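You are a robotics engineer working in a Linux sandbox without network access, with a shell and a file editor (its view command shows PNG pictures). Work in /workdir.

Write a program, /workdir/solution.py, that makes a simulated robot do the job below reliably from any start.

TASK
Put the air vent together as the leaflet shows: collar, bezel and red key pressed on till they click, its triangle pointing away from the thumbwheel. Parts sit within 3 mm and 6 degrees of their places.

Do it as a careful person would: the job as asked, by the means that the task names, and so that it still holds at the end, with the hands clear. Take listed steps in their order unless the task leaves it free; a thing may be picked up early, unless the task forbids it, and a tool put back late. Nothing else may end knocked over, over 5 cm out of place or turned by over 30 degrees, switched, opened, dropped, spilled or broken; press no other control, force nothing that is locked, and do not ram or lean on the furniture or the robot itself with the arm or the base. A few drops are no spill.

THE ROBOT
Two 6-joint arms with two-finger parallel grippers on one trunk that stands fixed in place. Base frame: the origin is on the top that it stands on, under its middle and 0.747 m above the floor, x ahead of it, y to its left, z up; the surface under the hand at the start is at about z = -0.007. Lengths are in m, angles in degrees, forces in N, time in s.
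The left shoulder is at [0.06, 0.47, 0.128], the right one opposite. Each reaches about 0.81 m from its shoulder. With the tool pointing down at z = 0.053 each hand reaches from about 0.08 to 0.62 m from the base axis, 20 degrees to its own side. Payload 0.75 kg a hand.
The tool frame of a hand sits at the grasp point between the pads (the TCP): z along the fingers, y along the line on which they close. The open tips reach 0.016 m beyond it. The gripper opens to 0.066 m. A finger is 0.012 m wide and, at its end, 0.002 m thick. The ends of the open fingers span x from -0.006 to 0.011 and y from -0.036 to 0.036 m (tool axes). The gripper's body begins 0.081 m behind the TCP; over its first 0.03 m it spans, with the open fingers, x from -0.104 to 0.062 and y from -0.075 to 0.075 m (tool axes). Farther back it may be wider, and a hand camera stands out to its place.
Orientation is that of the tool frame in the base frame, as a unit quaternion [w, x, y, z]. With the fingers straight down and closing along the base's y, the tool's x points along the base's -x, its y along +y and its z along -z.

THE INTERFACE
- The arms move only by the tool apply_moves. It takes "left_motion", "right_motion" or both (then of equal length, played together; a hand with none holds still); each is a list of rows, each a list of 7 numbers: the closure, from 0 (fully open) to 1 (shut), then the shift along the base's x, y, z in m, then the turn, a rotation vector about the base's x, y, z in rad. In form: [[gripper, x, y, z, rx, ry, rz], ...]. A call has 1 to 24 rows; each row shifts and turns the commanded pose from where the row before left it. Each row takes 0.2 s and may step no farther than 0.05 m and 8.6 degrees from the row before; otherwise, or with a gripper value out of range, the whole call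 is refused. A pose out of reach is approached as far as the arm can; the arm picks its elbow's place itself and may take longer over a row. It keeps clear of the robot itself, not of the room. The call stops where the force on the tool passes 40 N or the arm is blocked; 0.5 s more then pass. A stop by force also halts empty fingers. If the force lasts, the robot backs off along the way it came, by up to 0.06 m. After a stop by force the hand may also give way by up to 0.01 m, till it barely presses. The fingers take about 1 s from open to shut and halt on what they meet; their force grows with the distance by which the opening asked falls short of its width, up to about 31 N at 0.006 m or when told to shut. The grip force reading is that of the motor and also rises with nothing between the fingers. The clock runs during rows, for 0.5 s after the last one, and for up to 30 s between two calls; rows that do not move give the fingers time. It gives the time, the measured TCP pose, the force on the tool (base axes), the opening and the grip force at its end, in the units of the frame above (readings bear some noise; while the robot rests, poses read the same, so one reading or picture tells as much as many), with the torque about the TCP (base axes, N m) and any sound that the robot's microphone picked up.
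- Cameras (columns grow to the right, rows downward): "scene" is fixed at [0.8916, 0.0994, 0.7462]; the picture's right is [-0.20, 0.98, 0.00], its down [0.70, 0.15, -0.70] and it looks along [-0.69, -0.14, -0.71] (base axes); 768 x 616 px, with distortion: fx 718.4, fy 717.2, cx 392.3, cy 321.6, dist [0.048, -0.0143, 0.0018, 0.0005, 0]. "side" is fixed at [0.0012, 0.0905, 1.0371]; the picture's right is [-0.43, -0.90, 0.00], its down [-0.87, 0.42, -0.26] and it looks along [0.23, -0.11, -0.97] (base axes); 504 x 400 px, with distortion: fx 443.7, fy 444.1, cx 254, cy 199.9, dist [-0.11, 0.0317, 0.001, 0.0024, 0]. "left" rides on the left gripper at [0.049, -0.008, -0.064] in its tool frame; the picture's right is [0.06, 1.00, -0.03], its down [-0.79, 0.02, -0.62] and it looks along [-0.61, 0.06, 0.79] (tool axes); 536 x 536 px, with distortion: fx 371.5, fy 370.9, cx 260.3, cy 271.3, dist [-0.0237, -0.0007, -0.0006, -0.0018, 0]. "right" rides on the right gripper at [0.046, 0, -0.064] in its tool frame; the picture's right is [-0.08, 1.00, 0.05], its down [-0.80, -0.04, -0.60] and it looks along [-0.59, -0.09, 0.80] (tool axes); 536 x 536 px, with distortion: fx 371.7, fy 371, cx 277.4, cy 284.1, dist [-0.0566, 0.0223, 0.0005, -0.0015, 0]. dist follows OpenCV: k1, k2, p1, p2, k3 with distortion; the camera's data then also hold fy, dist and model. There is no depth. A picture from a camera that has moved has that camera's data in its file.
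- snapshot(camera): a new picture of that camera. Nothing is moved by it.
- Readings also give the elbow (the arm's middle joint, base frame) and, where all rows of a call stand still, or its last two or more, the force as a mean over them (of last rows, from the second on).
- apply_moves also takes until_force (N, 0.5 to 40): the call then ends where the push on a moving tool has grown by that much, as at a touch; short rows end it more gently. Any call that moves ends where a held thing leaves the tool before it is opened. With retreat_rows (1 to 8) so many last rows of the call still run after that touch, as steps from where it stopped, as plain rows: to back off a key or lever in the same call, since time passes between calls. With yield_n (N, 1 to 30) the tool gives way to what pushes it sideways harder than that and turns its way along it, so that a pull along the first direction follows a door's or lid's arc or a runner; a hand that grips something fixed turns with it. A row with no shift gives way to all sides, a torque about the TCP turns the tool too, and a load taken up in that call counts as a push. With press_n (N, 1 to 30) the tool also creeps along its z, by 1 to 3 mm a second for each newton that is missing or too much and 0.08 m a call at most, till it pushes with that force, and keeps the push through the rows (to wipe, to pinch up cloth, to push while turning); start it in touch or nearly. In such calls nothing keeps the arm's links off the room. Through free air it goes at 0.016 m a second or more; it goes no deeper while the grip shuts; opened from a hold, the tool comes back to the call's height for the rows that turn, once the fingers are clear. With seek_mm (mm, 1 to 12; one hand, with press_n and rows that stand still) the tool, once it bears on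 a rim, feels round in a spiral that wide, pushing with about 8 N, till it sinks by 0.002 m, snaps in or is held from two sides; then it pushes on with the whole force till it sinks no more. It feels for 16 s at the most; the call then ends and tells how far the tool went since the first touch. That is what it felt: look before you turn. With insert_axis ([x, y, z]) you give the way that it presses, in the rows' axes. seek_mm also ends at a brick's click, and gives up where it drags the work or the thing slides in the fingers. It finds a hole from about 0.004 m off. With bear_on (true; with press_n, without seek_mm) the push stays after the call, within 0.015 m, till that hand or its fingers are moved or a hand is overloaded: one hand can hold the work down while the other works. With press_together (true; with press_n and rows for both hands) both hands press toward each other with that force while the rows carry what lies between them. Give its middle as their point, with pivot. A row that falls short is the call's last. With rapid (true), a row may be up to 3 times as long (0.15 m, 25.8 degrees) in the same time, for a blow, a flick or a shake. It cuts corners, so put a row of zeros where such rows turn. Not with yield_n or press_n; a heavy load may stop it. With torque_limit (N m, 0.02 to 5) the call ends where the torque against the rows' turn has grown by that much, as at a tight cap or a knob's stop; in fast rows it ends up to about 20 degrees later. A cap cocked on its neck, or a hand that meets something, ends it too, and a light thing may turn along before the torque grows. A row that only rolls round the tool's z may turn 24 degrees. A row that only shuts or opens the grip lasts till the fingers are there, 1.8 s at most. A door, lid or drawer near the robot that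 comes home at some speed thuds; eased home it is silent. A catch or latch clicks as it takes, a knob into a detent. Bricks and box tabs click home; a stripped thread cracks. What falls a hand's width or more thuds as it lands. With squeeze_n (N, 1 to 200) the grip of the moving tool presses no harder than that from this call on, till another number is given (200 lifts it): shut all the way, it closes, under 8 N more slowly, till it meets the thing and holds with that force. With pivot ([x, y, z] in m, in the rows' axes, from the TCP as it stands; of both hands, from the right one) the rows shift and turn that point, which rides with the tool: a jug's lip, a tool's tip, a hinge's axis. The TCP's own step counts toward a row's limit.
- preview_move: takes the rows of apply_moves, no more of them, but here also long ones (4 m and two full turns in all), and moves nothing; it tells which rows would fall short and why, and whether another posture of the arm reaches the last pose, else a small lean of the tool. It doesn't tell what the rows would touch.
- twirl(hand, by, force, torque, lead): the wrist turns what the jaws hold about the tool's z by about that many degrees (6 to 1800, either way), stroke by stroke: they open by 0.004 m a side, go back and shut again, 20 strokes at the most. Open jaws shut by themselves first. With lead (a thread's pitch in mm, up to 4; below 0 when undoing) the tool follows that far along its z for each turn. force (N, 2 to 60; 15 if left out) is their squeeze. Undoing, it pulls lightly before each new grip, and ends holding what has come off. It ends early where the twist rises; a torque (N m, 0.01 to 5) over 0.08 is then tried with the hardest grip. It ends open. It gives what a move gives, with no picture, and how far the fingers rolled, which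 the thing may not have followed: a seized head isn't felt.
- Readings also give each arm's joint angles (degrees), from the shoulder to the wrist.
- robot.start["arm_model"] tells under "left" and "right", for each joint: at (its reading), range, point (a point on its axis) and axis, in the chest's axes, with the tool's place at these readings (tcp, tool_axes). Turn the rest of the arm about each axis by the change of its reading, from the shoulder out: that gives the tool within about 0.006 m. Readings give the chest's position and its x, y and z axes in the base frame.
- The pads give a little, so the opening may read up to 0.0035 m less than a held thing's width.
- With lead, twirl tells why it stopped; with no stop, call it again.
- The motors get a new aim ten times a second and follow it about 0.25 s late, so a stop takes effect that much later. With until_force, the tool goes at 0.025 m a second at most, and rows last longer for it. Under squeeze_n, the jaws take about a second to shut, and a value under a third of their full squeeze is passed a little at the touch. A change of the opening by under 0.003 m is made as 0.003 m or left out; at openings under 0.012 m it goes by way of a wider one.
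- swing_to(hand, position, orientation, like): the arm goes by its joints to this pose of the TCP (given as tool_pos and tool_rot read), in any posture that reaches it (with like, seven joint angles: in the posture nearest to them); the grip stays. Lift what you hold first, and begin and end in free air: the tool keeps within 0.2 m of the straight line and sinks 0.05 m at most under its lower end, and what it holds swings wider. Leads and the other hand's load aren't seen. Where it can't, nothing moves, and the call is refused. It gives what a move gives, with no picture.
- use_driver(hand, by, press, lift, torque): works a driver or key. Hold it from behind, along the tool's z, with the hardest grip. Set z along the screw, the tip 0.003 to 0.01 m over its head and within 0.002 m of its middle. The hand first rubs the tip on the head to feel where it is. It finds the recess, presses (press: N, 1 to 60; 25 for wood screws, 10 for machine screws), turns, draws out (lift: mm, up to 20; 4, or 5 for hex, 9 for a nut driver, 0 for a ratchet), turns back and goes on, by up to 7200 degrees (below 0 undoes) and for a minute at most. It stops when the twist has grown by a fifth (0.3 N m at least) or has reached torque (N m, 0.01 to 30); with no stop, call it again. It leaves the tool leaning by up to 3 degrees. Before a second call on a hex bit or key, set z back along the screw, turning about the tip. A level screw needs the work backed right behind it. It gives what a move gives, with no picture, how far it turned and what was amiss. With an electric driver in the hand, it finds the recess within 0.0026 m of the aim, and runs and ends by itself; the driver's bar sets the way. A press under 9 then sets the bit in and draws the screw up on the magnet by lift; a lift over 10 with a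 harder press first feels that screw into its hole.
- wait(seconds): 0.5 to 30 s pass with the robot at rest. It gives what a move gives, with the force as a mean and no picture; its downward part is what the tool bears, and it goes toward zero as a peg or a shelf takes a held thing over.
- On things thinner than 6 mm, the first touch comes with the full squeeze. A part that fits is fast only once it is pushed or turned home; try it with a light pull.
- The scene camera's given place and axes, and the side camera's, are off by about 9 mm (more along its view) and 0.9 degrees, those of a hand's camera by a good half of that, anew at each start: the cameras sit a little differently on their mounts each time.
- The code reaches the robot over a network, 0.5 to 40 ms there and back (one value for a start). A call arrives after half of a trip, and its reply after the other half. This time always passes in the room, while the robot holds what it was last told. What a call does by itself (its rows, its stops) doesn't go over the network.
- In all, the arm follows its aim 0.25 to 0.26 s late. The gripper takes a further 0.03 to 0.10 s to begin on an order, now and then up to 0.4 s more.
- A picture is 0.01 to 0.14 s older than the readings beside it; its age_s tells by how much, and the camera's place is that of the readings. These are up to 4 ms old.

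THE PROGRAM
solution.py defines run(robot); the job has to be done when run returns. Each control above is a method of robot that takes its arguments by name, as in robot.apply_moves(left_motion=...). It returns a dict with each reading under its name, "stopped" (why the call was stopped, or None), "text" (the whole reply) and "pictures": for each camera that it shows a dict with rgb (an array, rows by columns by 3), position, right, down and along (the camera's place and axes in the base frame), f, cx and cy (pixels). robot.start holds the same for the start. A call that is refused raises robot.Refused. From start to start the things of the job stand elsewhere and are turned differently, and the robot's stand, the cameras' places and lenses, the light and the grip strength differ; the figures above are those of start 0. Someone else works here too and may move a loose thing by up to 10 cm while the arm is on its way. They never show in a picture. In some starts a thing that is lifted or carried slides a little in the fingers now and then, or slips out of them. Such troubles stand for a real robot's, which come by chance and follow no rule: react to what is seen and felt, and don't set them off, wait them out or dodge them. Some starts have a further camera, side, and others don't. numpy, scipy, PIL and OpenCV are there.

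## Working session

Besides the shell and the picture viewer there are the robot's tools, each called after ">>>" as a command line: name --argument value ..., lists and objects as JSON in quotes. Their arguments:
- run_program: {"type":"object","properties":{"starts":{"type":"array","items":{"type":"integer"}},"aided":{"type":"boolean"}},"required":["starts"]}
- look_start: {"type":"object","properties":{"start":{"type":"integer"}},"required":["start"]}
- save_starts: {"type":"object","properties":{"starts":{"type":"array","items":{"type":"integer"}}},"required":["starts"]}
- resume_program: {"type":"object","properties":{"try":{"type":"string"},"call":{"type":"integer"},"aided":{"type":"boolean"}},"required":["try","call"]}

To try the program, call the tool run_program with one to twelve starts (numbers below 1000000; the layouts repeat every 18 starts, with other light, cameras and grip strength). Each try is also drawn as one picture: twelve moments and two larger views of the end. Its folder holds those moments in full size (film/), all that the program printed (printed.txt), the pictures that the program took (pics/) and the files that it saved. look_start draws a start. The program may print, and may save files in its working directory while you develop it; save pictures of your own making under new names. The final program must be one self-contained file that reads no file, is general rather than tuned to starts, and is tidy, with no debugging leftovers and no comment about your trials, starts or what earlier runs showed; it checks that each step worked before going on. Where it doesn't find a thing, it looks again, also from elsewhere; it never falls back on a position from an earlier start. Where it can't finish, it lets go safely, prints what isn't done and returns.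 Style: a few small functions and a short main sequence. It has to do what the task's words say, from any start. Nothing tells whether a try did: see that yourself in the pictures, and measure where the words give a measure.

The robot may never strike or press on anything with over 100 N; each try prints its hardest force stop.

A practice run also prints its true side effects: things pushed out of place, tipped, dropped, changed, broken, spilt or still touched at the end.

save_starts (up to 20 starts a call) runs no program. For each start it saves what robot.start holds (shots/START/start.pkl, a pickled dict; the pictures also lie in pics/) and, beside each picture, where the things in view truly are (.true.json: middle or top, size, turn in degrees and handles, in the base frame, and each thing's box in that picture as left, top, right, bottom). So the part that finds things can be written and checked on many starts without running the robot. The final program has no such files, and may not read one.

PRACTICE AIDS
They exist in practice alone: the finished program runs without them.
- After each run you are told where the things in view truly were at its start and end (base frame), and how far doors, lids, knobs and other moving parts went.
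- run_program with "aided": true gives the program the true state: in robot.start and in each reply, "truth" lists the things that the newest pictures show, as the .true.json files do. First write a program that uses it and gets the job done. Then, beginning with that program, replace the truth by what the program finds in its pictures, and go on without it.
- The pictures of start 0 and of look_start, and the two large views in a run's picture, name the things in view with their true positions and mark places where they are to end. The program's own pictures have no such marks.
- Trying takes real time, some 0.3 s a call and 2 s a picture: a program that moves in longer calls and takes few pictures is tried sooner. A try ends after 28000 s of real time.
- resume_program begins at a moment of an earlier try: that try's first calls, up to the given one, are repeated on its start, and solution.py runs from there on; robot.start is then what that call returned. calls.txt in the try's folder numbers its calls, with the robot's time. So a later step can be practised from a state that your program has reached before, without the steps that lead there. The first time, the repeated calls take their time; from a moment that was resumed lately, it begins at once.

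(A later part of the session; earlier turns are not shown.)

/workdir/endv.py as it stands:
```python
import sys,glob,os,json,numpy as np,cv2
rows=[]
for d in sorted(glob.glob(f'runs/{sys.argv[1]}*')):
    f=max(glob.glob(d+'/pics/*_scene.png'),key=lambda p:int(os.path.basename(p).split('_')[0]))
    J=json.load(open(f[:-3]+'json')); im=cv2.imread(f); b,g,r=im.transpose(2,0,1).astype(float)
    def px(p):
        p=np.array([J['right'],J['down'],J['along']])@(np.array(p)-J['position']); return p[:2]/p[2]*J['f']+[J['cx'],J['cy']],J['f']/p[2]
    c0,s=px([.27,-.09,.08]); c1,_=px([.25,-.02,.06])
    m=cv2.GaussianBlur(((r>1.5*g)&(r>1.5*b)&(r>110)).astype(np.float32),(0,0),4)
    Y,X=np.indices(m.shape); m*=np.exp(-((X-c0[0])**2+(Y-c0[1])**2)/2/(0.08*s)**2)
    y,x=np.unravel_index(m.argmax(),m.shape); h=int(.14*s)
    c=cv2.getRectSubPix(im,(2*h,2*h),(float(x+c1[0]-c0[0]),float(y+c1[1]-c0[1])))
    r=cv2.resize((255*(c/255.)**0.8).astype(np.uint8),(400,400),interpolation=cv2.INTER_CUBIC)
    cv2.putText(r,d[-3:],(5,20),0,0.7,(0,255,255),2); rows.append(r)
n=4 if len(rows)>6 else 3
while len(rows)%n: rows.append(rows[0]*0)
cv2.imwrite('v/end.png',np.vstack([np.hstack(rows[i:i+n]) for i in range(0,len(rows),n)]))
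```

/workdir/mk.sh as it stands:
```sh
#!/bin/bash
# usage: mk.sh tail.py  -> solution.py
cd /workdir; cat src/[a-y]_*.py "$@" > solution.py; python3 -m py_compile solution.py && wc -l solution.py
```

View /workdir/runs/034_start417/film.png

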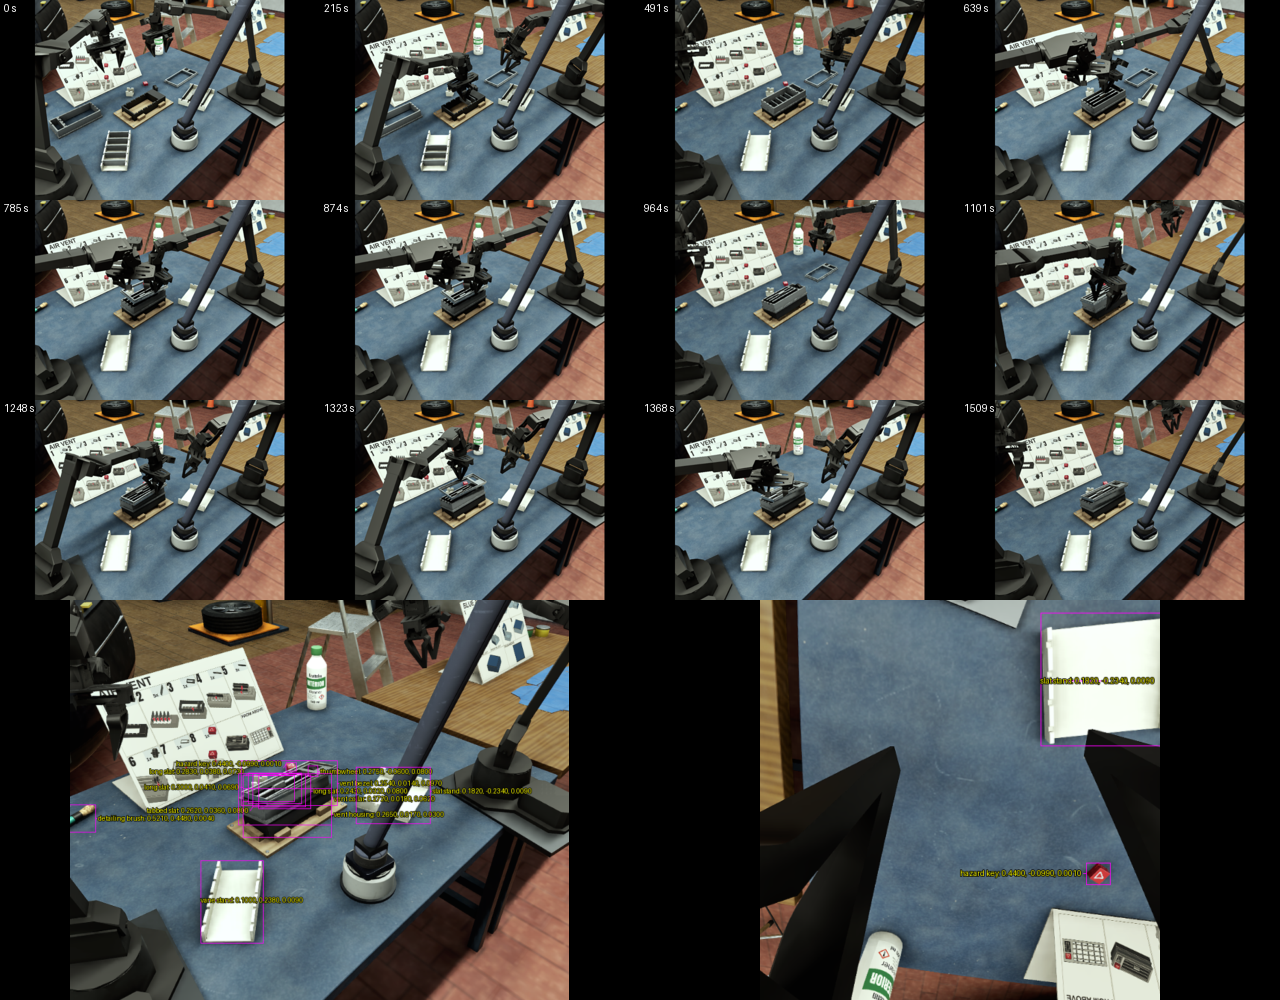

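```bash
cd /workdir && python3 endv.py 034; ls runs/034_start417/pics/*.png | sed 's/.*\///' | sort -n | tr '\n' ' ' | tail -c 3000; cat sf.py mont.py hl.py
```

```text
ng 486_right.png 488_right.png 504_right.png 505_left.png 506_scene.png 527_right.png 528_left.png 529_scene.png 535_left.png 536_right.png 537_scene.png 538_left.png 539_right.png 540_scene.png 543_right.png 545_right.png 562_right.png 563_left.png 564_scene.png 587_right.png 588_left.png 589_scene.png 595_left.png 596_right.png 597_scene.png 598_left.png 599_right.png 600_scene.png 604_right.png 606_right.png 621_right.png 622_left.png 623_scene.png 644_right.png 645_left.png 646_scene.png 652_left.png 653_right.png 654_scene.png 655_left.png 656_right.png 657_scene.png 661_right.png 663_right.png 682_right.png 683_left.png 684_scene.png 701_right.png 702_left.png 703_scene.png 708_left.png 709_right.png 710_scene.png 711_left.png 712_right.png 713_scene.png 716_right.png 718_right.png 732_right.png 733_left.png 734_scene.png 767_right.png 768_left.png 769_scene.png 774_right.png 775_left.png 776_scene.png 808_right.png 809_left.png 810_scene.png 816_right.png 817_left.png 818_scene.png 848_right.png 849_left.png 850_scene.png 855_right.png 856_left.png 857_scene.png 886_right.png 887_left.png 888_scene.png 895_right.png 896_left.png 897_scene.png 906_right.png 907_left.png 908_scene.png 915_right.png 917_right.png 930_left.png 932_left.png 934_left.png 936_left.png 938_right.png 940_right.png 942_right.png 944_right.png 947_right.png 949_right.png 968_right.png 969_left.png 970_scene.png 1006_right.png 1007_left.png 1008_scene.png 1014_left.png 1015_right.png 1016_scene.png 1031_left.png 1032_right.png 1033_scene.png 1034_left.png 1035_right.png 1036_scene.png 1039_left.png 1041_left.png 1043_left.png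 1045_left.png 1047_right.png 1049_right.png 1051_right.png 1053_right.png 1055_left.png 1057_left.png 1060_left.png 1062_left.png 1064_left.png 1066_left.png 1068_left.png 1070_left.png 1073_right.png 1075_right.png 1077_right.png 1079_right.png 1081_right.png 1083_right.png 1085_right.png 1087_right.png 1091_left.png 1093_left.png 1108_left.png 1109_right.png 1110_scene.png 1129_left.png 1130_right.png 1131_scene.png 1137_left.png 1138_right.png 1139_scene.png 1174_left.png 1175_right.png 1176_scene.png 1182_left.png 1183_right.png 1184_scene.png 1200_left.png 1201_right.png 1202_scene.png 1203_left.png 1204_right.png 1205_scene.png 1208_left.png 1210_left.png 1212_left.png 1214_left.png 1216_right.png 1218_right.png 1220_right.png 1222_right.png 1223_scene.png 1224_side.png 1226_left.png 1228_left.png 1243_left.png 1244_right.png 1245_scene.png 1273_left.png 1274_right.png 1275_scene.png 1291_left.png 1292_right.png 1293_scene.png 1294_left.png 1295_right.png 1296_scene.png 1299_left.png 1301_left.png 1303_left.png 1305_left.png 1307_right.png 1309_right.png 1311_right.png 1313_right.png 1315_left.png 1317_left.png 1319_left.png 1321_left.png 1323_left.png 1325_left.png 1327_left.png 1329_left.png 1333_right.png 1335_right.png 1337_right.png 1339_right.png 1341_right.png 1343_right.png 1345_right.png 1347_right.png 1349_scene.png 1350_side.png # usage: sf.py RUN [fit indices]  -> lists fits or draws them to v/f.png
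from dev import *
import gzip
def rundir(r): return sorted(glob.glob(f'/workdir/runs/{r}*'))[0] if not os.path.isdir(f'/workdir/runs/{r}') else f'/workdir/runs/{r}'
def dbg(r): return pickle.load(gzip.open(rundir(r)+'/dbg.pkl.gz'))
def picfile(r,n):
    calls=[int(l.split()[0]) for l in open(rundir(r)+'/calls.txt') if 'snapshot' in l]
    fs=sorted(glob.glob(f'{rundir(r)}/pics/*.png'),key=lambda f:int(os.path.basename(f).split('_')[0]))
    return fs[len(fs)-len(calls)+calls.index(n)]
def views_of(r,f):
    out=[]
    for n,P,m in f['views']:
        v=View(load(picfile(r,n))); v.pose=P; v.mask=np.unpackbits(m)[:v.mask.size].reshape(v.mask.shape); out.append(v)
    return out
if __name__=='__main__':
    r=sys.argv[1]; D=dbg(r)
    if len(sys.argv)==2:
        for i,f in enumerate(D['fits']): print(i,f['n'],[v[0] for v in f['views']],f['kind'],'%.2f %d'%f['fit'][1:],gap(f['guess'],f['fit'][0])*[1,1,1,57,57,57])
    else:
        ims=[]
        for i in map(int,sys.argv[2:]):
            f=D['fits'][i]
            for v in views_of(r,f):
                ims.append(draw(v,[(Shape(f['shape']),f['fit'][0],Shape(f['others']) if f['others'] else None)],z=float(os.environ.get('Z',1.5)),text=f"{i} {f['kind']} {f['fit'][1]:.2f}",crop=bool(os.environ.get('CROP'))))
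        mont(ims,'v/f.png',int(os.environ.get('C',2)))
def state(r,n,D=None):
    D=D or dbg(r)
    class R: start=D['start']
    src=open('/workdir/ex/dbg.py').read(); exec(src[src.index('def load_state'):],globals())
    b=Bench(R); load_state(b,D['states'][max(k for k in D['states'] if k<=n)]); return b
import cv2, numpy as np, sys
def mont(files,out,cols=3,scale=1.0,rot=False,gamma=1.0):
    ims=[cv2.imread(f) if isinstance(f,str) else f for f in files]
    if rot: ims=[cv2.rotate(i,cv2.ROTATE_180) for i in ims]
    if gamma!=1: ims=[(255*(i/255.)**gamma).astype(np.uint8) for i in ims]
    ims=[cv2.resize(i,None,fx=scale,fy=scale,interpolation=cv2.INTER_CUBIC if scale>1 else cv2.INTER_AREA) for i in ims]
    H=max(i.shape[0] for i in ims); W=max(i.shape[1] for i in ims)
    rows=(len(ims)+cols-1)//cols
    M=np.zeros((H*rows,W*cols,3),np.uint8)
    for k,i in enumerate(ims):
        M[k//cols*H:k//cols*H+i.shape[0],k%cols*W:k%cols*W+i.shape[1]]=i
        if isinstance(files[k],str): cv2.putText(M,files[k].split('/')[-1][:-4],(k%cols*W+3,k//cols*H+14),0,0.5,(0,255,255),1)
    cv2.imwrite(out,M)
if __name__=='__main__':
    import argparse
    a=argparse.ArgumentParser(); a.add_argument('files',nargs='+'); a.add_argument('-o',default='v/m.png'); a.add_argument('-c',type=int,default=3); a.add_argument('-s',type=float,default=1); a.add_argument('-r',action='store_true'); a.add_argument('-g',type=float,default=1)
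    a=a.parse_args(); mont(a.files,a.o,a.c,a.s,a.r,a.g)
# hl.py RUN from to [truth filter]: tool tip in housing frame
from sf import *
r=sys.argv[1]; D=dbg(r); a,e=int(sys.argv[2]),int(sys.argv[3]); M={m[0]:m for m in D['moves']}; b=state(r,a,D); H=inv(b.housing.pose)
f=lambda v:' '.join('%5.1f'%x for x in v)
MF={m[0]:m for m in D.get('misfit',[])}; last=None
for n in range(a,e+1):
    if n in M:
        _,name,k,o=M[n]
        for arm in b.arms:
            if arm.side+'_motion' in k:
                arm.take_in(o); T=H@arm.pose@TIP; err=f(gap(H@D['nudges'][n][1]@TIP,T)*[1,1,1,57,57,57]) if n in D['nudges'] else 'rows %d'%len(k[arm.side+'_motion'])
                print(n,arm.side[0],f(T[:3,3]),'|',err,'| F',' '.join('%.0f'%x for x in H[:3,:3]@arm.force),'w%.1f'%arm.width,o.get('heard',''),(o['stopped'] or '')[:60])
    elif n in D['truth'] and len(sys.argv)>4:
        t=[(np.round(apply(H,1000*np.array(t['centre'])),0).tolist(),round((t['yaw']-yaw_of(b.housing.pose)+90)%180-90),t['tilt']) for t in D['truth'][n] if any(w in t['name'] for w in sys.argv[4:]) and 'stand' not in t['name']]
        if t!=last and t: print(n,'true',*t); last=t
    for x in D['fits']:
        if x['n']==n and x['kind']: print(n,'fit',x['kind'],f(to_step(H@x['fit'][0])*[1,1,1,57,57,57]),'%.2f'%x['fit'][1],'moved',f(gap(H@x['guess'],H@x['fit'][0])*[1,1,1,57,57,57]),'#%d'%[id(y) for y in D['fits']].index(id(x)),'misfit %.1f'%MF[n][3] if n in MF else '')
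```

View /workdir/v/end.png

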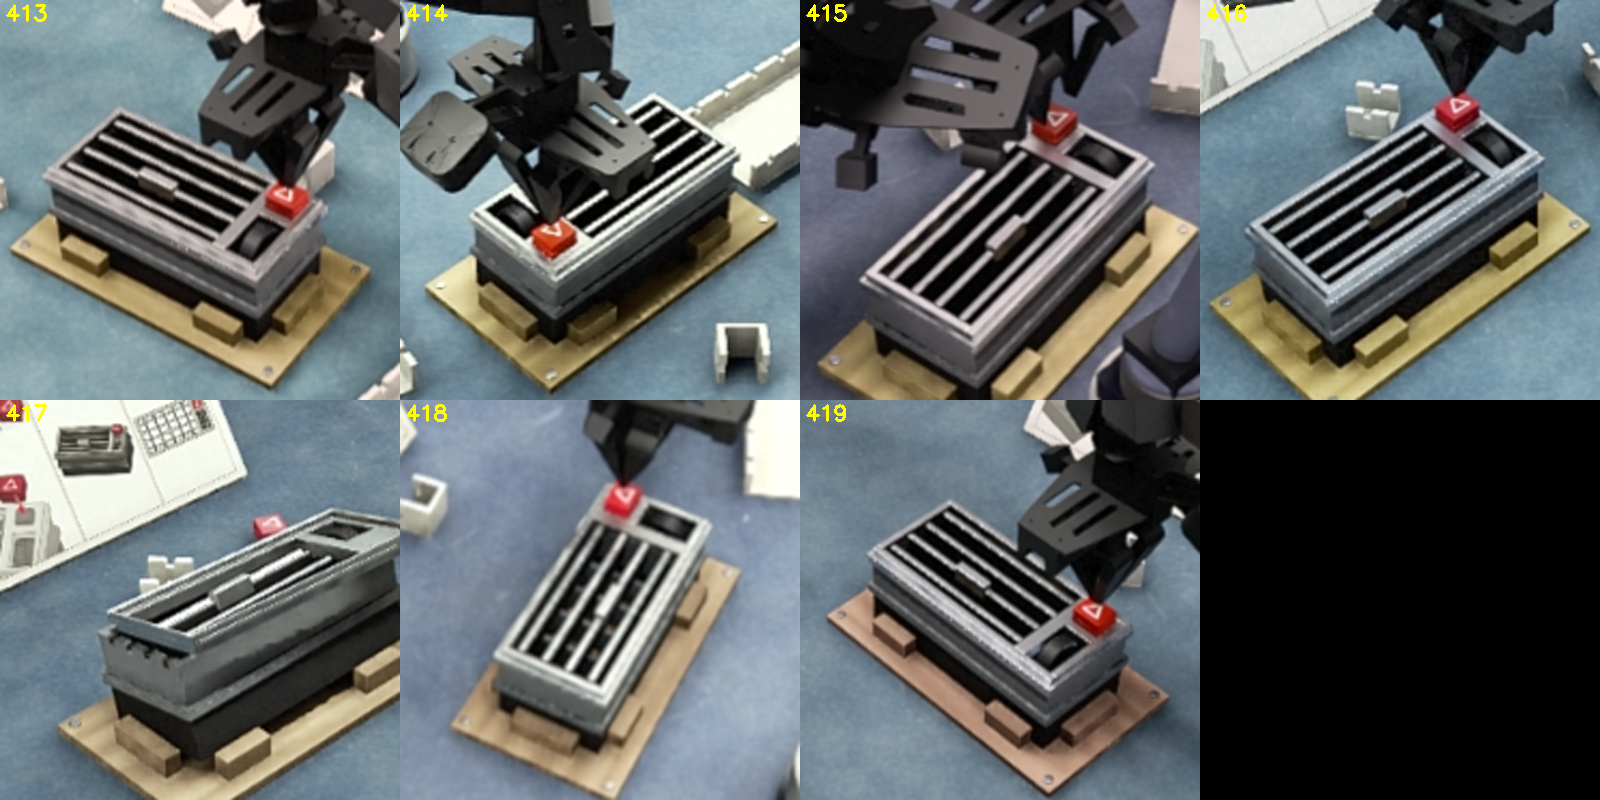

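```bash
cd /workdir && P=runs/034_start417/pics; python3 mont.py $P/711_left.png $P/712_right.png $P/732_right.png $P/733_left.png $P/767_right.png $P/768_left.png $P/808_right.png $P/809_left.png $P/848_right.png $P/849_left.png $P/886_right.png $P/887_left.png -c 4 -s 0.9 -g 0.7
```

```text
(no output)
```

View /workdir/v/m.png

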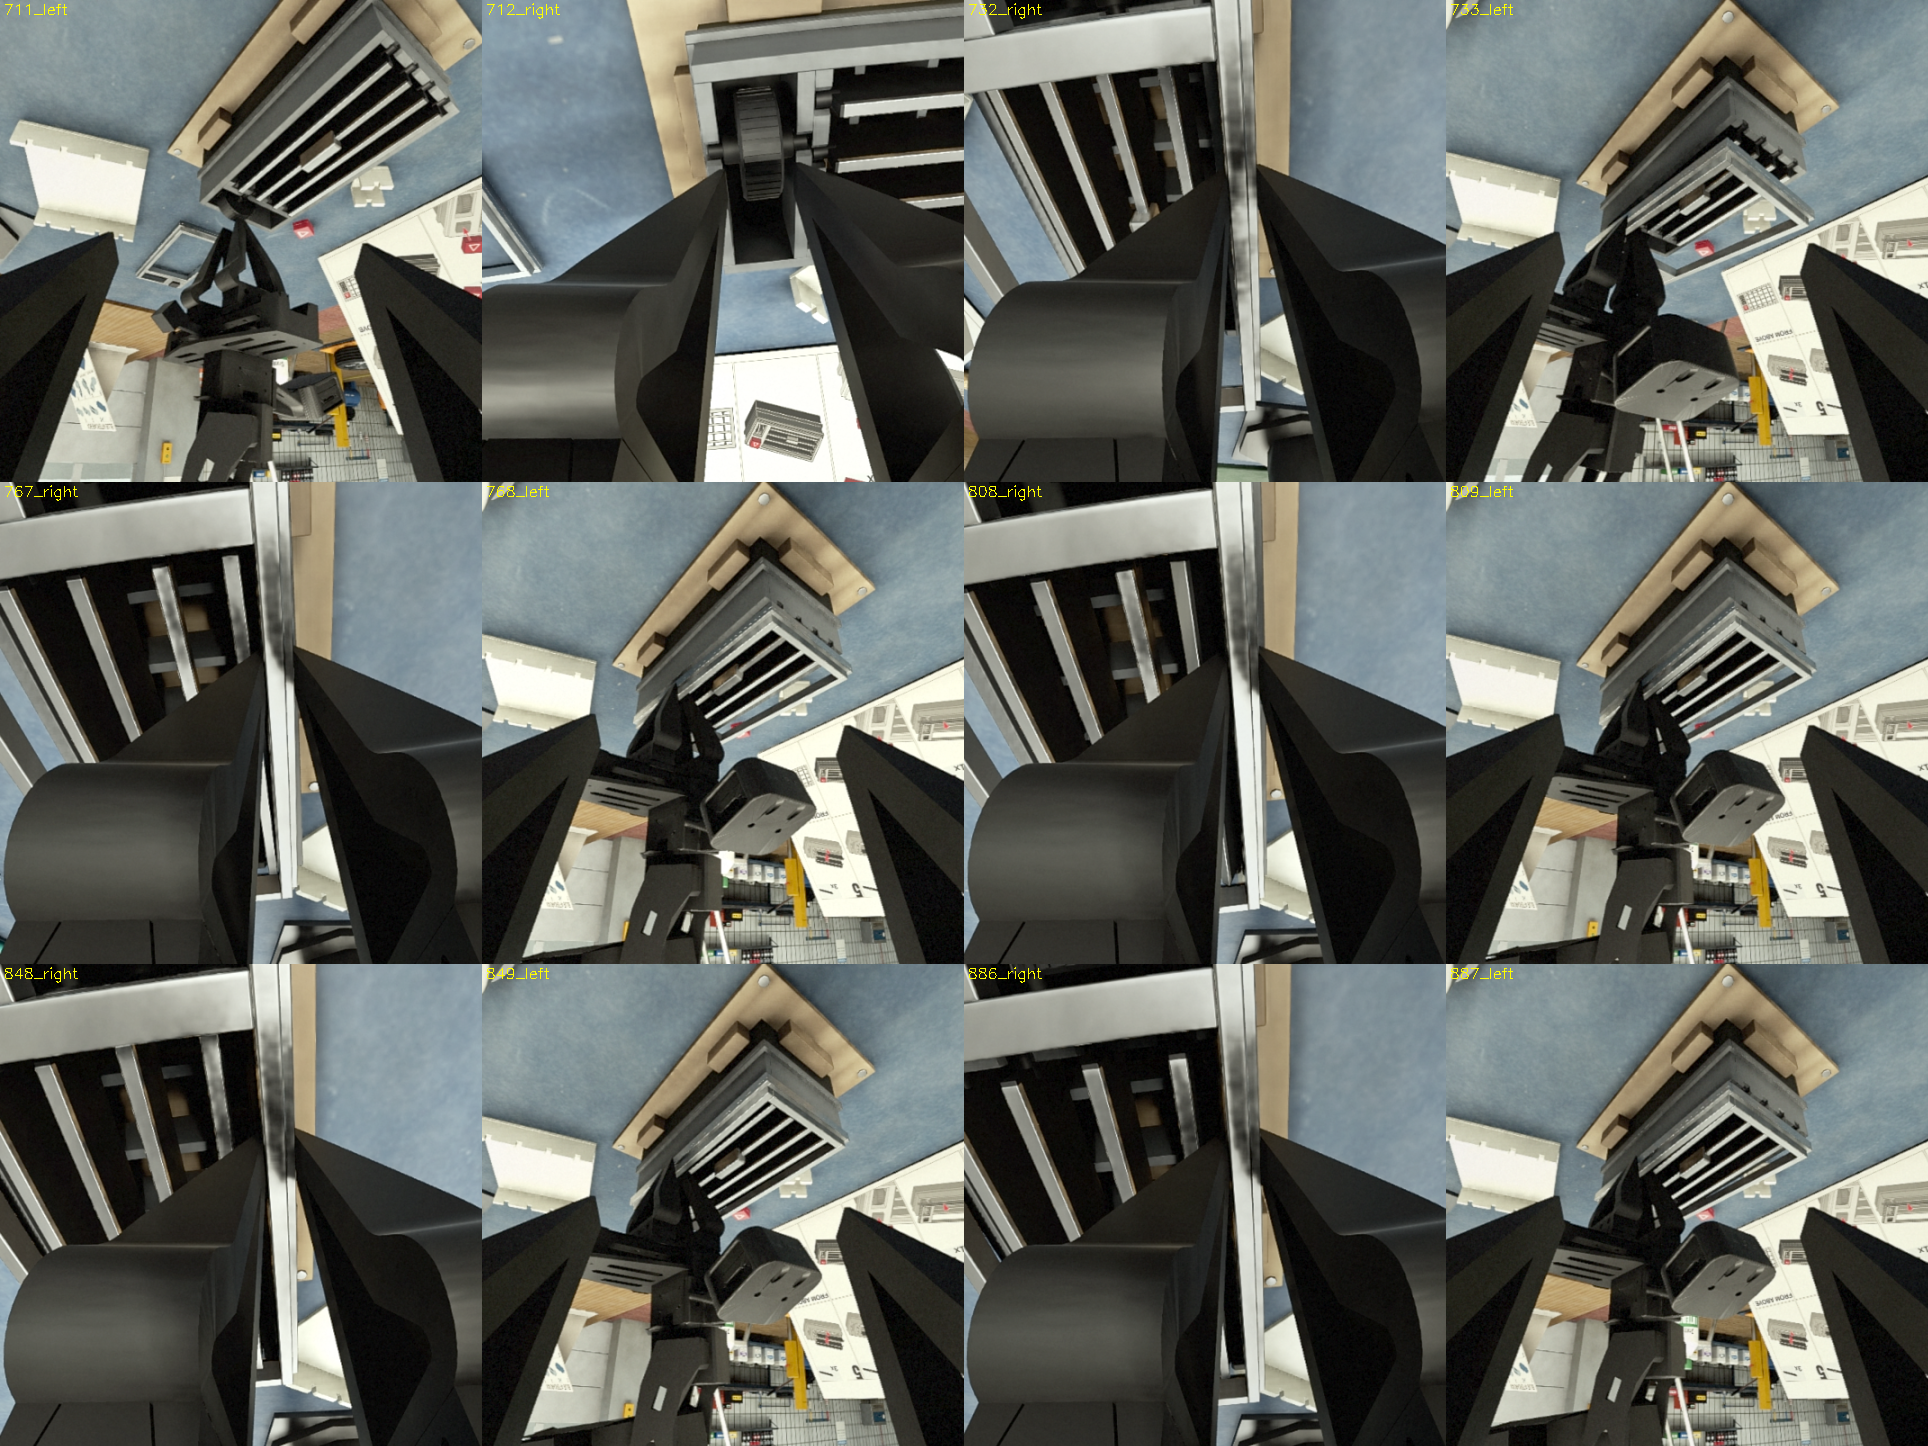

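```bash
cd /workdir && ./mk.sh ex/dbg.py ex/full.py
```

```text
1491 solution.py
```

>>> run_program --starts '[417,399]' --aided true

```text
start 417: the program ran to its end; ended at 990 s after 911 calls; force stops 0; side effects: none; picture: runs/035_start417/film.png
truly, at the start (base frame, m): short vane middle [0.044, 0.276, 0.017], turned -124.0 degrees; short vane middle [0.072, 0.257, 0.017], turned -124.0 degrees; short vane middle [0.101, 0.238, 0.017], turned -124.0 degrees; short vane middle [0.129, 0.219, 0.017], turned -124.0 degrees; short vane middle [0.157, 0.2, 0.017], turned -123.0 degrees; long slat middle [0.169, -0.242, 0.017], turned 118.0 degrees; tabbed slat middle [0.197, -0.227, 0.02], turned 118.0 degrees; long slat middle [0.141, -0.257, 0.017], turned 118.0 degrees; long slat middle [0.226, -0.212, 0.017], turned 117.0 degrees; thumbwheel middle [0.355, -0.105, 0.012], turned 81.0 degrees; vent collar middle [0.352, 0.306, 0.013], turned 98.0 degrees; vent bezel middle [0.381, -0.303, 0.004], turned -76.0 degrees; hazard key middle [0.44, -0.099, 0.001], turned -14.0 degrees; vent housing middle [0.264, 0.018, 0.022], turned -80.0 degrees; wheel stand middle [0.406, 0.015, 0.009], turned -40.0 degrees; slat stand middle [0.183, -0.235, 0.009], turned -62.0 degrees
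truly, at the end (base frame, m): short vane middle [0.251, 0.09, 0.034], turned 10.0 degrees; short vane middle [0.256, 0.063, 0.034], turned 10.0 degrees; short vane middle [0.26, 0.035, 0.034], turned -170.0 degrees; short vane middle [0.266, 0.008, 0.034], turned -170.0 degrees; short vane middle [0.271, -0.019, 0.034], turned -170.0 degrees; long slat middle [0.27, 0.038, 0.067], turned -80.0 degrees; tabbed slat middle [0.251, 0.033, 0.07], turned -80.0 degrees; long slat middle [0.232, 0.03, 0.067], turned -80.0 degrees; long slat middle [0.289, 0.041, 0.067], turned -80.0 degrees; thumbwheel middle [0.262, -0.062, 0.07], turned -80.0 degrees; vent collar middle [0.264, 0.018, 0.055], turned -80.0 degrees; vent bezel middle [0.264, 0.018, 0.079], turned -80.0 degrees; hazard key middle [0.3, -0.055, 0.091], turned -80.0 degrees; slat stand middle [0.182, -0.235, 0.009], turned -63.0 degrees; vane stand middle [0.1, 0.238, 0.009], turned 55.0 degrees; detailing brush middle [0.521, 0.448, 0.004], turned -66.0 degrees
vane 55 L:0.0 p1.0 i0.7
vane 101 L:0.0 p5.8 p1.8 i0.7
vane 169 L:0.0 p1.2 i0.7
vane 216 L:0.6 p1.8 i0.8
vane 267 L:0.6 p1.6 i0.8
collar 315 L:0.0 p3.2 i0.6 F15 snap
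tabbed slat 396 R:1.1 p1.4 i0.9
slat 452 R:0.4 p1.6 i0.7
slat 509 R:0.9 p1.3 i0.8
slat 562 R:1.0 p1.2 i0.9
thumbwheel 624 R:0.0 p1.2 i0.5
bezel 676 R:0.9 p7.1 p10.1 p2.5 i0.8 F10 snap
key 830 R:0.2 p1.1 i0.5 F10 snap
911 1294 s 274 MB

start 399: the program ran to its end; ended at 898 s after 822 calls; force stops 0; side effects: none; picture: runs/035_start399/film.png
truly, at the start (base frame, m): short vane middle [0.044, 0.276, 0.017], turned -124.0 degrees; short vane middle [0.072, 0.257, 0.017], turned -124.0 degrees; short vane middle [0.101, 0.238, 0.017], turned -124.0 degrees; short vane middle [0.129, 0.219, 0.017], turned -124.0 degrees; short vane middle [0.158, 0.2, 0.017], turned -123.0 degrees; long slat middle [0.169, -0.242, 0.017], turned 118.0 degrees; tabbed slat middle [0.197, -0.227, 0.02], turned 118.0 degrees; long slat middle [0.14, -0.257, 0.017], turned 118.0 degrees; long slat middle [0.226, -0.213, 0.017], turned 117.0 degrees; thumbwheel middle [0.355, -0.105, 0.012], turned 81.0 degrees; vent collar middle [0.352, 0.306, 0.013], turned 98.0 degrees; vent bezel middle [0.381, -0.303, 0.004], turned -76.0 degrees; hazard key middle [0.44, -0.099, 0.001], turned -14.0 degrees; vent housing middle [0.264, 0.017, 0.022], turned -80.0 degrees; wheel stand middle [0.406, 0.014, 0.009], turned -40.0 degrees; slat stand middle [0.183, -0.235, 0.009], turned -62.0 degrees
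truly, at the end (base frame, m): short vane middle [0.271, -0.019, 0.034], turned -170.0 degrees; short vane middle [0.266, 0.008, 0.034], turned 10.0 degrees; short vane middle [0.261, 0.035, 0.034], turned 10.0 degrees; short vane middle [0.256, 0.063, 0.034], turned 10.0 degrees; short vane middle [0.251, 0.09, 0.034], turned 10.0 degrees; long slat middle [0.232, 0.03, 0.067], turned 100.0 degrees; tabbed slat middle [0.251, 0.033, 0.07], turned 100.0 degrees; long slat middle [0.289, 0.04, 0.067], turned -80.0 degrees; long slat middle [0.27, 0.036, 0.067], turned 100.0 degrees; thumbwheel middle [0.262, -0.062, 0.07], turned -80.0 degrees; vent collar middle [0.264, 0.018, 0.055], turned -80.0 degrees; vent bezel middle [0.264, 0.018, 0.079], turned -80.0 degrees; hazard key middle [0.3, -0.055, 0.091], turned -80.0 degrees; slat stand middle [0.184, -0.234, 0.009], turned -62.0 degrees; vane stand middle [0.1, 0.238, 0.009], turned 57.0 degrees; detailing brush middle [0.521, 0.448, 0.004], turned -66.0 degrees
vane 55 L:0.9 p2.8 i0.7
vane 104 L:0.6 p1.2 i0.7
vane 151 L:0.0 p2.6 i0.5
vane 199 L:0.0 p1.2 i0.7
vane 245 L:0.0 p1.2 i0.6
collar 292 L:0.0 p2.5 i0.5 F11 snap
tabbed slat 375 R:1.1 p1.5 i0.5
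slat 436 R:0.4 p0.8 i0.8
slat 492 R:0.8 p1.0 i0.3
slat 557 R:1.0 p1.2 i0.7
thumbwheel 614 R:0.0 p0.9 i0.6
bezel 662 R:0.9 p2.5 i0.7 F14 snap
key 747 R:0.3 p1.4 i0.6 F10 snap
822 1090 s 263 MB
```

```bash
cd /workdir && python3 hl.py 035_start417 676 812 bezel collar
```

```text
676 true ([-3.0, 0.0, 53.0], 0, 0) ([333.0, 59.0, 2.0], 4, 0)
677 l -357.2  52.7 265.7 | rows 17 | F 5 7 4 w65.9  
678 r 361.3  14.1  96.1 | rows 24 | F -1 1 5 w65.9  
679 fit bezel 336.6  55.2  -9.8  -0.6   0.0   3.4 0.84 moved  -1.3   0.7  -0.3   0.2   0.0   0.1 #171 
680 r 361.1  13.2  29.7 | rows 10 | F 0 1 5 w19.2  
681 fit bezel 336.4  54.8  -9.7  -0.4  -0.1   3.4 0.79 moved  -0.2  -0.4   0.1   0.2  -0.1   0.1 #172 
682 r 361.1  12.6  23.3 |   1.0  -0.7  -1.3  -0.6  -0.1  -0.2 | F -1 2 5 w19.2  
683 r 360.7  13.7  20.6 |   1.6   0.3   1.1  -0.1   0.1   0.3 | F -1 3 3 w19.2  
684 r 360.0  13.6  12.9 |   1.9   0.1  -1.6  -0.4  -0.2   0.2 | F -1 2 4 w19.2  
685 r 359.1  13.7  13.0 |   1.0   0.1   0.2  -0.1   0.1  -0.3 | F -2 10 -3 w19.2  
686 r 357.8  12.3   6.5 |  -0.9  -1.4  -1.0  -0.3   0.1  -0.1 | F -0 -2 2 w19.2  
687 r 358.3  13.1   2.5 |  -0.1  -0.5   0.5   0.0   0.1  -0.1 | F -1 2 4 w19.2  
688 r 358.7  13.3  -3.9 |   0.7  -0.2  -0.3  -0.1  -0.1   0.2 | F 2 2 4 w19.2  
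689 r 357.9  13.5  -3.9 |  -0.2  -0.1  -0.0  -0.1   0.0   0.1 | F 1 -1 -3 w19.2  
690 r 357.3  13.3  -3.9 | rows 2 | F -0 1 0 w7.4  
691 r 357.6  14.4   2.4 |   0.3   1.1   1.6   0.3   0.0   0.1 | F -1 -0 -8 w7.4  
692 r 357.8  14.0   6.6 |   0.5   0.6   0.9   0.3   0.0   0.1 | F 0 1 -8 w7.4  
693 r 357.5  14.6  11.4 |   0.2   1.3   0.9   0.3   0.0   0.1 | F 0 1 -8 w7.4  
694 r 357.6  13.8  15.2 |   0.3   0.5  -0.1   0.0   0.1  -0.1 | F 0 1 -9 w7.4  
695 r  20.9 -48.6  97.7 | rows 24 | F 0 0 4 w7.4  
696 l -134.6 -109.5 218.3 | rows 14 | F 4 -1 5 w65.9  
697 true ([-3.0, 0.0, 53.0], 0, 0) ([0.0, -7.0, 108.0], 0, 7)
699 fit bezel   1.8  -5.6  96.1   6.4   2.9  -0.4 0.79 moved   0.0   0.2  -1.2   0.8   0.2  -0.4 #175 
700 r  21.6 -48.9  91.8 |   0.1  -1.0  -1.9  -0.5  -0.1  -0.1 | F -2 0 3 w7.4  
701 r  22.6 -47.8  88.2 |   0.6  -0.6  -1.4   0.1  -0.1  -0.2 | F -8 3 1 w7.4  
702 r  23.2 -48.0  81.6 |   0.9  -0.5  -1.2  -0.2   0.1  -0.0 | F 2 1 3 w7.4  
703 r  21.8 -47.1  77.9 |  -0.2   0.1   0.5   0.0   0.2  -0.2 | F 1 -0 3 w7.4  
704 r  19.0 -41.7  78.0 |   0.3   1.0   0.1   0.5   0.3   0.3 | F 15 -9 -1 w7.4  
705 r  17.7 -41.4  77.4 |  -0.9   1.3   2.2   0.6   0.2   0.0 | F 20 -11 1 w7.4  
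706 r  17.7 -41.4  77.4 |  -0.9   1.3   2.2   0.6   0.2   0.0 | F 13 -8 6 w7.4  
707 r  17.6 -41.4  77.4 |  -1.0   1.3   2.2   0.6   0.2   0.0 | F 10 -7 7 w7.4  
708 r  17.6 -41.5  77.0 |  -0.7   1.2   3.5   0.9   0.2   0.4 | F 20 -13 6 w7.4  
709 r  17.7 -41.8  76.7 |  -0.7   0.9   3.2   0.9  -0.1   0.2 | F 16 -12 7 w7.4  
710 r  17.6 -41.8  76.7 |  -0.8   0.9   3.2   0.9  -0.1   0.2 | F 1 -4 17 w7.4  
711 r  20.6 -42.0  74.3 |   0.6   0.7   0.8   0.7  -0.6   0.5 | F -8 -0 4 w7.4  
712 r  21.9 -41.9  75.7 |   1.8   0.3   1.5   1.8  -1.0   0.8 | F 8 -13 0 w7.4  
713 r  21.9 -41.9  75.7 |   1.8   0.3   2.0   1.5  -1.3   0.6 | F 6 -12 5 w7.4  
714 r  21.9 -41.9  76.0 |   1.8   0.3   2.4   1.7  -0.9   0.8 | F -11 -1 9 w7.4  
715 r  22.7 -41.8  74.9 |   2.7  -0.2   0.6   0.8  -0.8   0.8 | F 11 -10 2 w7.4  
716 r  22.4 -41.7  74.9 |   2.4  -0.2   0.0   0.5  -0.9   0.6 | F 16 -12 2 w7.4  
717 r  22.3 -41.5  75.1 |   2.3   0.0   0.2   0.3  -0.9   0.6 | F 5 -7 2 w7.4  
718 r  20.4 -42.0  75.0 |   1.2   0.4   1.3  -0.0  -0.3   0.1 | F 7 -5 1 w7.4  
719 r  19.0 -41.9  74.2 |  -0.2   0.5   0.5  -0.0   0.1   0.2 | F -3 2 5 w7.4  
720 r  19.3 -42.1  74.2 | rows 1 | F 1 -1 -1 w7.4  
721 true ([-3.0, 0.0, 53.0], 0, 0) ([-3.0, -1.0, 81.0], 0, 2)
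723 fit bezel  -0.2   0.3  68.9   1.4   2.1  -0.1 0.74 moved  -0.1   0.1   2.3   1.5   2.2  -0.5 #178 misfit 7.1
724 r  20.4 -42.4  76.9 |   1.1  -0.3  -2.3  -0.2  -0.3   0.1 | F -0 -0 -6 w7.4  
725 r  20.3 -43.5  81.2 |   1.0  -1.4  -3.0  -0.5  -0.3   0.0 | F -2 1 -8 w7.4  
726 r  19.6 -42.9  87.8 |   0.3  -0.8  -1.4  -0.5  -0.3   0.1 | F -2 2 -8 w7.4  
727 r  25.8 -48.7  95.3 | rows 7 | F -7 4 2 w7.4  
728 true ([-3.0, -1.0, 53.0], 0, 0) ([4.0, -7.0, 104.0], 0, 5)
730 fit bezel   6.8  -5.8  92.7   5.2   1.8  -0.5 0.76 moved   0.2   0.1  -0.2   0.0  -0.3  -0.1 #181 
731 r  26.3 -49.2  90.4 |   2.4  -1.4  -1.9  -0.4  -0.4  -0.2 | F -8 5 2 w7.4  
732 r  22.4 -47.2  90.1 |   0.4  -0.2   0.7  -0.1   0.4  -0.3 | F -1 1 2 w7.4  
733 r  23.3 -48.9  84.6 |   1.0  -1.8  -1.2  -0.4   0.2   0.0 | F -3 1 4 w7.4  
734 r  22.7 -47.6  81.4 |   0.6  -0.5  -0.0  -0.2   0.2  -0.1 | F 10 -6 -2 w7.4  
735 r  22.0 -46.8  77.6 |  -0.0   0.2   0.5  -0.3   0.1   0.1 | F 4 -2 2 w7.4  
736 r  19.1 -41.5  77.5 |   0.3   1.0  -0.1   0.4   0.1   0.1 | F 15 -10 -1 w7.4  
737 r  18.0 -41.0  76.9 |  -0.7   1.5   2.0   0.8   0.4  -0.3 | F 20 -12 1 w7.4  
738 r  18.0 -41.0  76.9 |  -0.6   1.5   2.0   0.8   0.2  -0.3 | F 16 -10 3 w7.4  
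739 r  18.0 -41.0  76.9 |  -0.7   1.5   2.0   0.7   0.2  -0.3 | F 10 -7 8 w7.4  
740 r  16.3 -34.5  77.7 |  -2.1   8.0   4.5   1.9   0.5   0.3 | F 7 -5 2 w7.4  
741 r  16.4 -33.8  77.8 |  -2.0   8.7   4.6   2.0   0.5   0.3 | F -8 2 6 w7.4  
742 r  16.8 -34.0  77.6 |  -1.6   8.6   4.4   1.9   0.7   0.4 | F -14 6 9 w7.4  
743 r  21.3 -33.5  77.6 |   2.8   4.7   2.1   0.9  -0.4  -0.1 | F -11 2 6 w7.4  
744 r  21.3 -33.8  77.5 |   1.2   8.7   4.3   1.9  -0.2   0.1 | F -14 5 12 w7.4  
745 r  22.1 -31.7  79.0 |   1.4   6.2   3.6   2.1  -0.6   0.1 | F 4 -10 -0 w7.4  
746 r  21.8 -32.7  77.8 |   1.7   9.3   4.5   2.8  -0.6  -0.0 | F -1 -6 1 w7.4  
747 r  21.6 -32.9  77.4 |   1.5   9.1   4.1   2.7  -0.6  -0.0 | F -18 2 11 w7.4  
748 r  21.9 -33.1  77.6 |   1.8   8.9   4.3   3.0  -0.1   0.1 | F -22 6 9 w7.4  
749 r  21.6 -33.2  77.5 |   0.6   4.0   1.8   1.4  -0.1   0.2 | F 2 -5 2 w7.4  
750 r  21.6 -33.6  77.8 |   1.5   7.8   3.8   1.7  -0.1  -0.0 | F 1 -2 6 w7.4  
751 r  21.5 -33.7  77.7 |   1.4   7.7   3.7   1.5   0.1  -0.1 | F -19 9 16 w7.4  
752 r  21.4 -35.2  78.0 |   1.0   2.7   2.5   0.5   0.1  -0.5 | F -2 3 5 w7.4  
753 r  21.3 -36.4  77.9 |   2.1   5.8   4.5   0.9   0.2  -0.6 | F -3 3 8 w7.4  
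754 r  21.4 -36.8  77.9 |   2.1   5.4   4.5   0.7   0.1  -0.6 | F -6 6 12 w7.4  
755 r  21.5 -36.7  78.0 | rows 1 | F -4 3 2 w7.4  
756 true ([-3.0, -1.0, 53.0], 1, 0) ([0.0, 6.0, 85.0], -1, 2)
758 fit bezel   2.9   6.4  74.0   1.8   0.7  -1.3 0.76 moved   0.3   0.6   2.5   1.0   0.5  -0.7 #184 misfit 10.1
759 r  21.5 -37.9  80.7 |  -0.0  -1.2  -2.3  -0.2  -0.1  -0.2 | F -8 4 -5 w7.4  
760 r  22.0 -38.8  84.6 |   0.5  -2.0  -3.4  -0.4  -0.3   0.0 | F -3 2 -7 w7.4  
761 r  22.5 -37.4  91.2 |   1.0  -0.7  -1.8  -0.3  -0.3  -0.2 | F -3 1 -7 w7.4  
762 r  21.6 -37.5  97.2 |   0.1  -0.8  -0.8  -0.2   0.1  -0.3 | F -2 1 -7 w7.4  
763 r  24.4 -37.3 112.2 | rows 6 | F 2 -2 1 w7.4  
764 true ([-3.0, -1.0, 53.0], 1, 0) ([2.0, 5.0, 114.0], 0, 7)
766 fit bezel   4.4   4.3 102.7  -6.1   2.8   0.3 0.75 moved  -0.1  -0.2  -0.5  -0.2   0.1   0.1 #187 
767 r  25.2 -38.0 106.9 |   1.4  -0.7  -0.2  -0.2  -0.1  -0.1 | F -2 2 4 w7.4  
768 r  23.2 -37.0 102.1 |   0.1   0.3   0.0  -0.3  -0.1  -0.2 | F 1 -1 2 w7.4  
769 r  23.3 -36.0  98.6 |   0.7   1.3   1.6   0.0   0.1  -0.2 | F -6 4 3 w7.4  
770 r  21.4 -36.4  97.7 |  -1.2   0.9   0.7   1.0   0.1   0.4 | F -8 5 1 w7.4  
771 r  23.6 -38.2  95.4 |   1.0  -0.9  -2.3  -0.1  -0.1   0.0 | F -7 5 -0 w7.4  
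772 r  23.6 -37.1  96.7 |   1.0   0.2   1.3  -0.2  -0.0  -0.1 | F 13 -9 -3 w7.4  
773 r  23.0 -37.7  91.6 |  -0.1  -0.4   0.9  -0.1  -0.0  -0.0 | F -2 1 4 w7.4  
774 r  22.3 -37.2  84.4 |  -0.2   0.1  -0.4  -0.3   0.0  -0.1 | F -1 0 3 w7.4  
775 r  17.9 -43.5  82.3 |  -1.5  -1.7  -2.1  -1.0   0.7  -0.6 | F -12 14 -2 w7.4  
776 r  17.4 -43.7  84.9 |  -1.9  -1.9  -0.2  -1.3   0.6  -0.7 | F 9 -0 -6 w7.4  
777 r  17.4 -43.8  85.1 |  -2.0  -2.0   0.2  -1.2   0.7  -1.0 | F -11 13 0 w7.4  
778 r  17.2 -44.2  85.8 |  -1.9  -2.4   3.2  -1.7   1.4  -1.0 | F 19 -4 -3 w7.4  
779 r  17.0 -44.2  85.7 |  -2.0  -2.4   3.1  -1.9   1.3  -1.0 | F 13 -0 -0 w7.4  
780 r  16.2 -43.3  85.2 |  -2.9  -1.4   2.6  -1.2   1.1  -1.4 | F 2 7 2 w7.4  
781 r  16.1 -43.5  84.0 |  -2.5  -1.7   3.1  -1.9   1.5  -1.0 | F 20 -4 -1 w7.4  
782 r  15.1 -45.1  81.1 |  -3.5  -3.3   0.3  -2.1   1.6  -0.8 | F -8 13 5 w7.4  
783 r  15.0 -45.8  83.9 |  -3.6  -4.0   2.8  -2.2   1.6  -0.7 | F 13 -1 -4 w7.4  
784 r  19.3 -43.0  82.4 |   1.6   0.8  -0.0  -0.0  -0.5  -0.1 | F -15 9 2 w7.4  
785 r  19.6 -43.0  79.6 |  -0.7  -1.2  -1.3  -0.0  -0.3  -0.3 | F -21 12 -0 w7.4  
786 r  19.8 -42.9  79.2 |  -0.5  -1.1  -0.3   0.2  -0.0  -0.3 | F -24 13 -1 w7.4  
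787 r  19.6 -44.0  76.4 |  -0.7  -1.4  -0.2  -1.1   0.6  -0.6 | F -21 15 1 w7.4  
788 r  19.6 -44.3  76.4 |  -0.7  -1.7   0.0  -1.0   0.5  -0.6 | F 3 1 -5 w7.4  
789 r  19.6 -44.3  76.4 |  -0.7  -1.7  -0.0  -1.0   0.5  -0.6 | F 4 1 -3 w7.4  
790 r  19.4 -43.8  72.8 |  -0.9  -0.5   0.1  -0.4   0.3  -0.2 | F -19 11 -0 w7.4  
791 r  19.4 -43.3  72.9 |  -0.1  -0.9   0.1  -0.1   0.3  -0.2 | F 13 -8 -1 w7.4  
792 r  19.5 -43.0  73.2 | rows 1 | F -2 1 0 w7.4  
793 true ([-3.0, -2.0, 53.0], 0, 0) ([-3.0, -1.0, 79.0], 1, 1)
795 fit bezel   0.2  -0.8  68.3   0.0   0.3  -0.1 0.76 moved   0.1  -0.3   1.0   0.2  -0.1  -0.0 #190 misfit 2.5
796 r  19.7 -43.3  73.0 | rows 2 | F -8 5 3 w15.2  
797 r  21.1 -43.8  75.3 |   1.4  -0.5  -2.7  -0.3  -0.4   0.2 | F -3 2 -5 w15.2  
798 r  21.0 -43.8  80.8 |   1.3  -0.4  -2.3  -0.5  -0.3  -0.0 | F -2 0 -7 w15.2  
799 r  21.2 -43.0  87.1 |   1.5   0.3  -0.9  -0.2  -0.1   0.1 | F -6 3 -4 w15.2  
800 true ([-3.0, -2.0, 53.0], 0, 0) ([-3.0, -1.0, 78.0], 1, 0)
802 fit bezel  -0.3   0.1  66.7   0.1   0.1   0.2 0.79 moved  -0.3   0.1   0.5   0.1   0.1   0.2 #194 misfit 0.8
803 l -358.4  51.6 262.0 | rows 14 | F 2 1 -5 w65.9  
804 r 384.9 -79.5 265.0 | rows 18 | F -2 9 4 w15.2  
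805 l -90.7   0.3 101.4 | rows 24 | F 0 -0 4 w0.0  
806 l -90.6   0.2 100.7 | rows 1 | F 0 0 5 w0.0  
807 l -90.1  -0.7  93.3 |  -0.0  -0.8  -2.6  -0.4   0.1   0.0 | F 2 0 5 w0.0  
808 l -90.4   0.8  90.8 |  -0.9   0.8  -0.4   0.3  -0.1   0.0 | F 5 2 3 w0.0  
809 l -89.9  -0.3  86.1 |  -0.0  -0.7  -1.3  -0.4   0.1  -0.0 | F 1 -0 4 w0.0  
810 l -89.7   0.2  83.9 |  -0.2   0.2  -0.2  -0.0  -0.1   0.0 | F 0 -0 7 w0.0  
811 r  91.5  -0.6 101.6 | rows 21 | F -2 0 4 w0.0  
812 r  92.8  -1.3  95.6 |   2.3  -1.0  -0.8   0.2  -0.3  -0.1 | F -2 1 5 w0.0  
```

```bash
cd /workdir && for k in bezel collar; do grep -H "^$k [0-9]" runs/0{19,2,3}*/printed.txt | sed 's/runs\///; s/_start/ /; s/\/printed.txt:/ /' | awk '{n=0; for(i=1;i<=NF;i++) if($i ~ /^p[0-9]/) n++; c[n]++; if(n>1) print $2%18, $0} END {for(k in c) print "tries",k,c[k]}'; done
```

```text
6 022 330 bezel 914 R:0.9 p11.7 p10.1 p5.7 p9.5 p1.7 R:1.0 p11.4 p0.6 i0.3 F17 snap
7 022 331 bezel 711 R:2.2 p9.9 p7.5 p6.5 p1.5 i1.1 F12 snap
6 025 330 bezel 670 R:0.9 p6.6 p8.0 p3.7 i0.2 F14 snap
9 025 333 bezel 696 R:0.9 p5.6 p8.9 p2.7 i0.3 F9 snap
3 035 417 bezel 676 R:0.9 p7.1 p10.1 p2.5 i0.8 F10 snap
tries 1 27
tries 3 3
tries 4 1
tries 7 1
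10 019 316 collar 295 L:0.8 p4.9 p7.1 p1.1 i0.5 F10 snap
0 020 324 collar 331 L:0.8 p9.8 p8.9 p1.8 i0.9 F6 snap
1 022 325 collar 304 L:0.0 !307 L:0.0 !336 L:0.0 p7.5 p8.1 p9.0 p8.9 p11.1 L:1.0 p8.9 p8.8 p4.5 p8.7 p9.4 L:1.5 p9.7 p5.5 p21.6 p29.9 p22.8 L:2.0 p32.1 p33.2 p29.3 p27.9 p22.1 L:2.4 p34.4 p31.3 p26.0 p27.3 p26.8 L:1.9 p0.8
9 025 333 collar 314 L:0.2 p4.0 p1.7 i1.0 F11 snap
tries 1 38
tries 2 1
tries 3 2
tries 26 1
```

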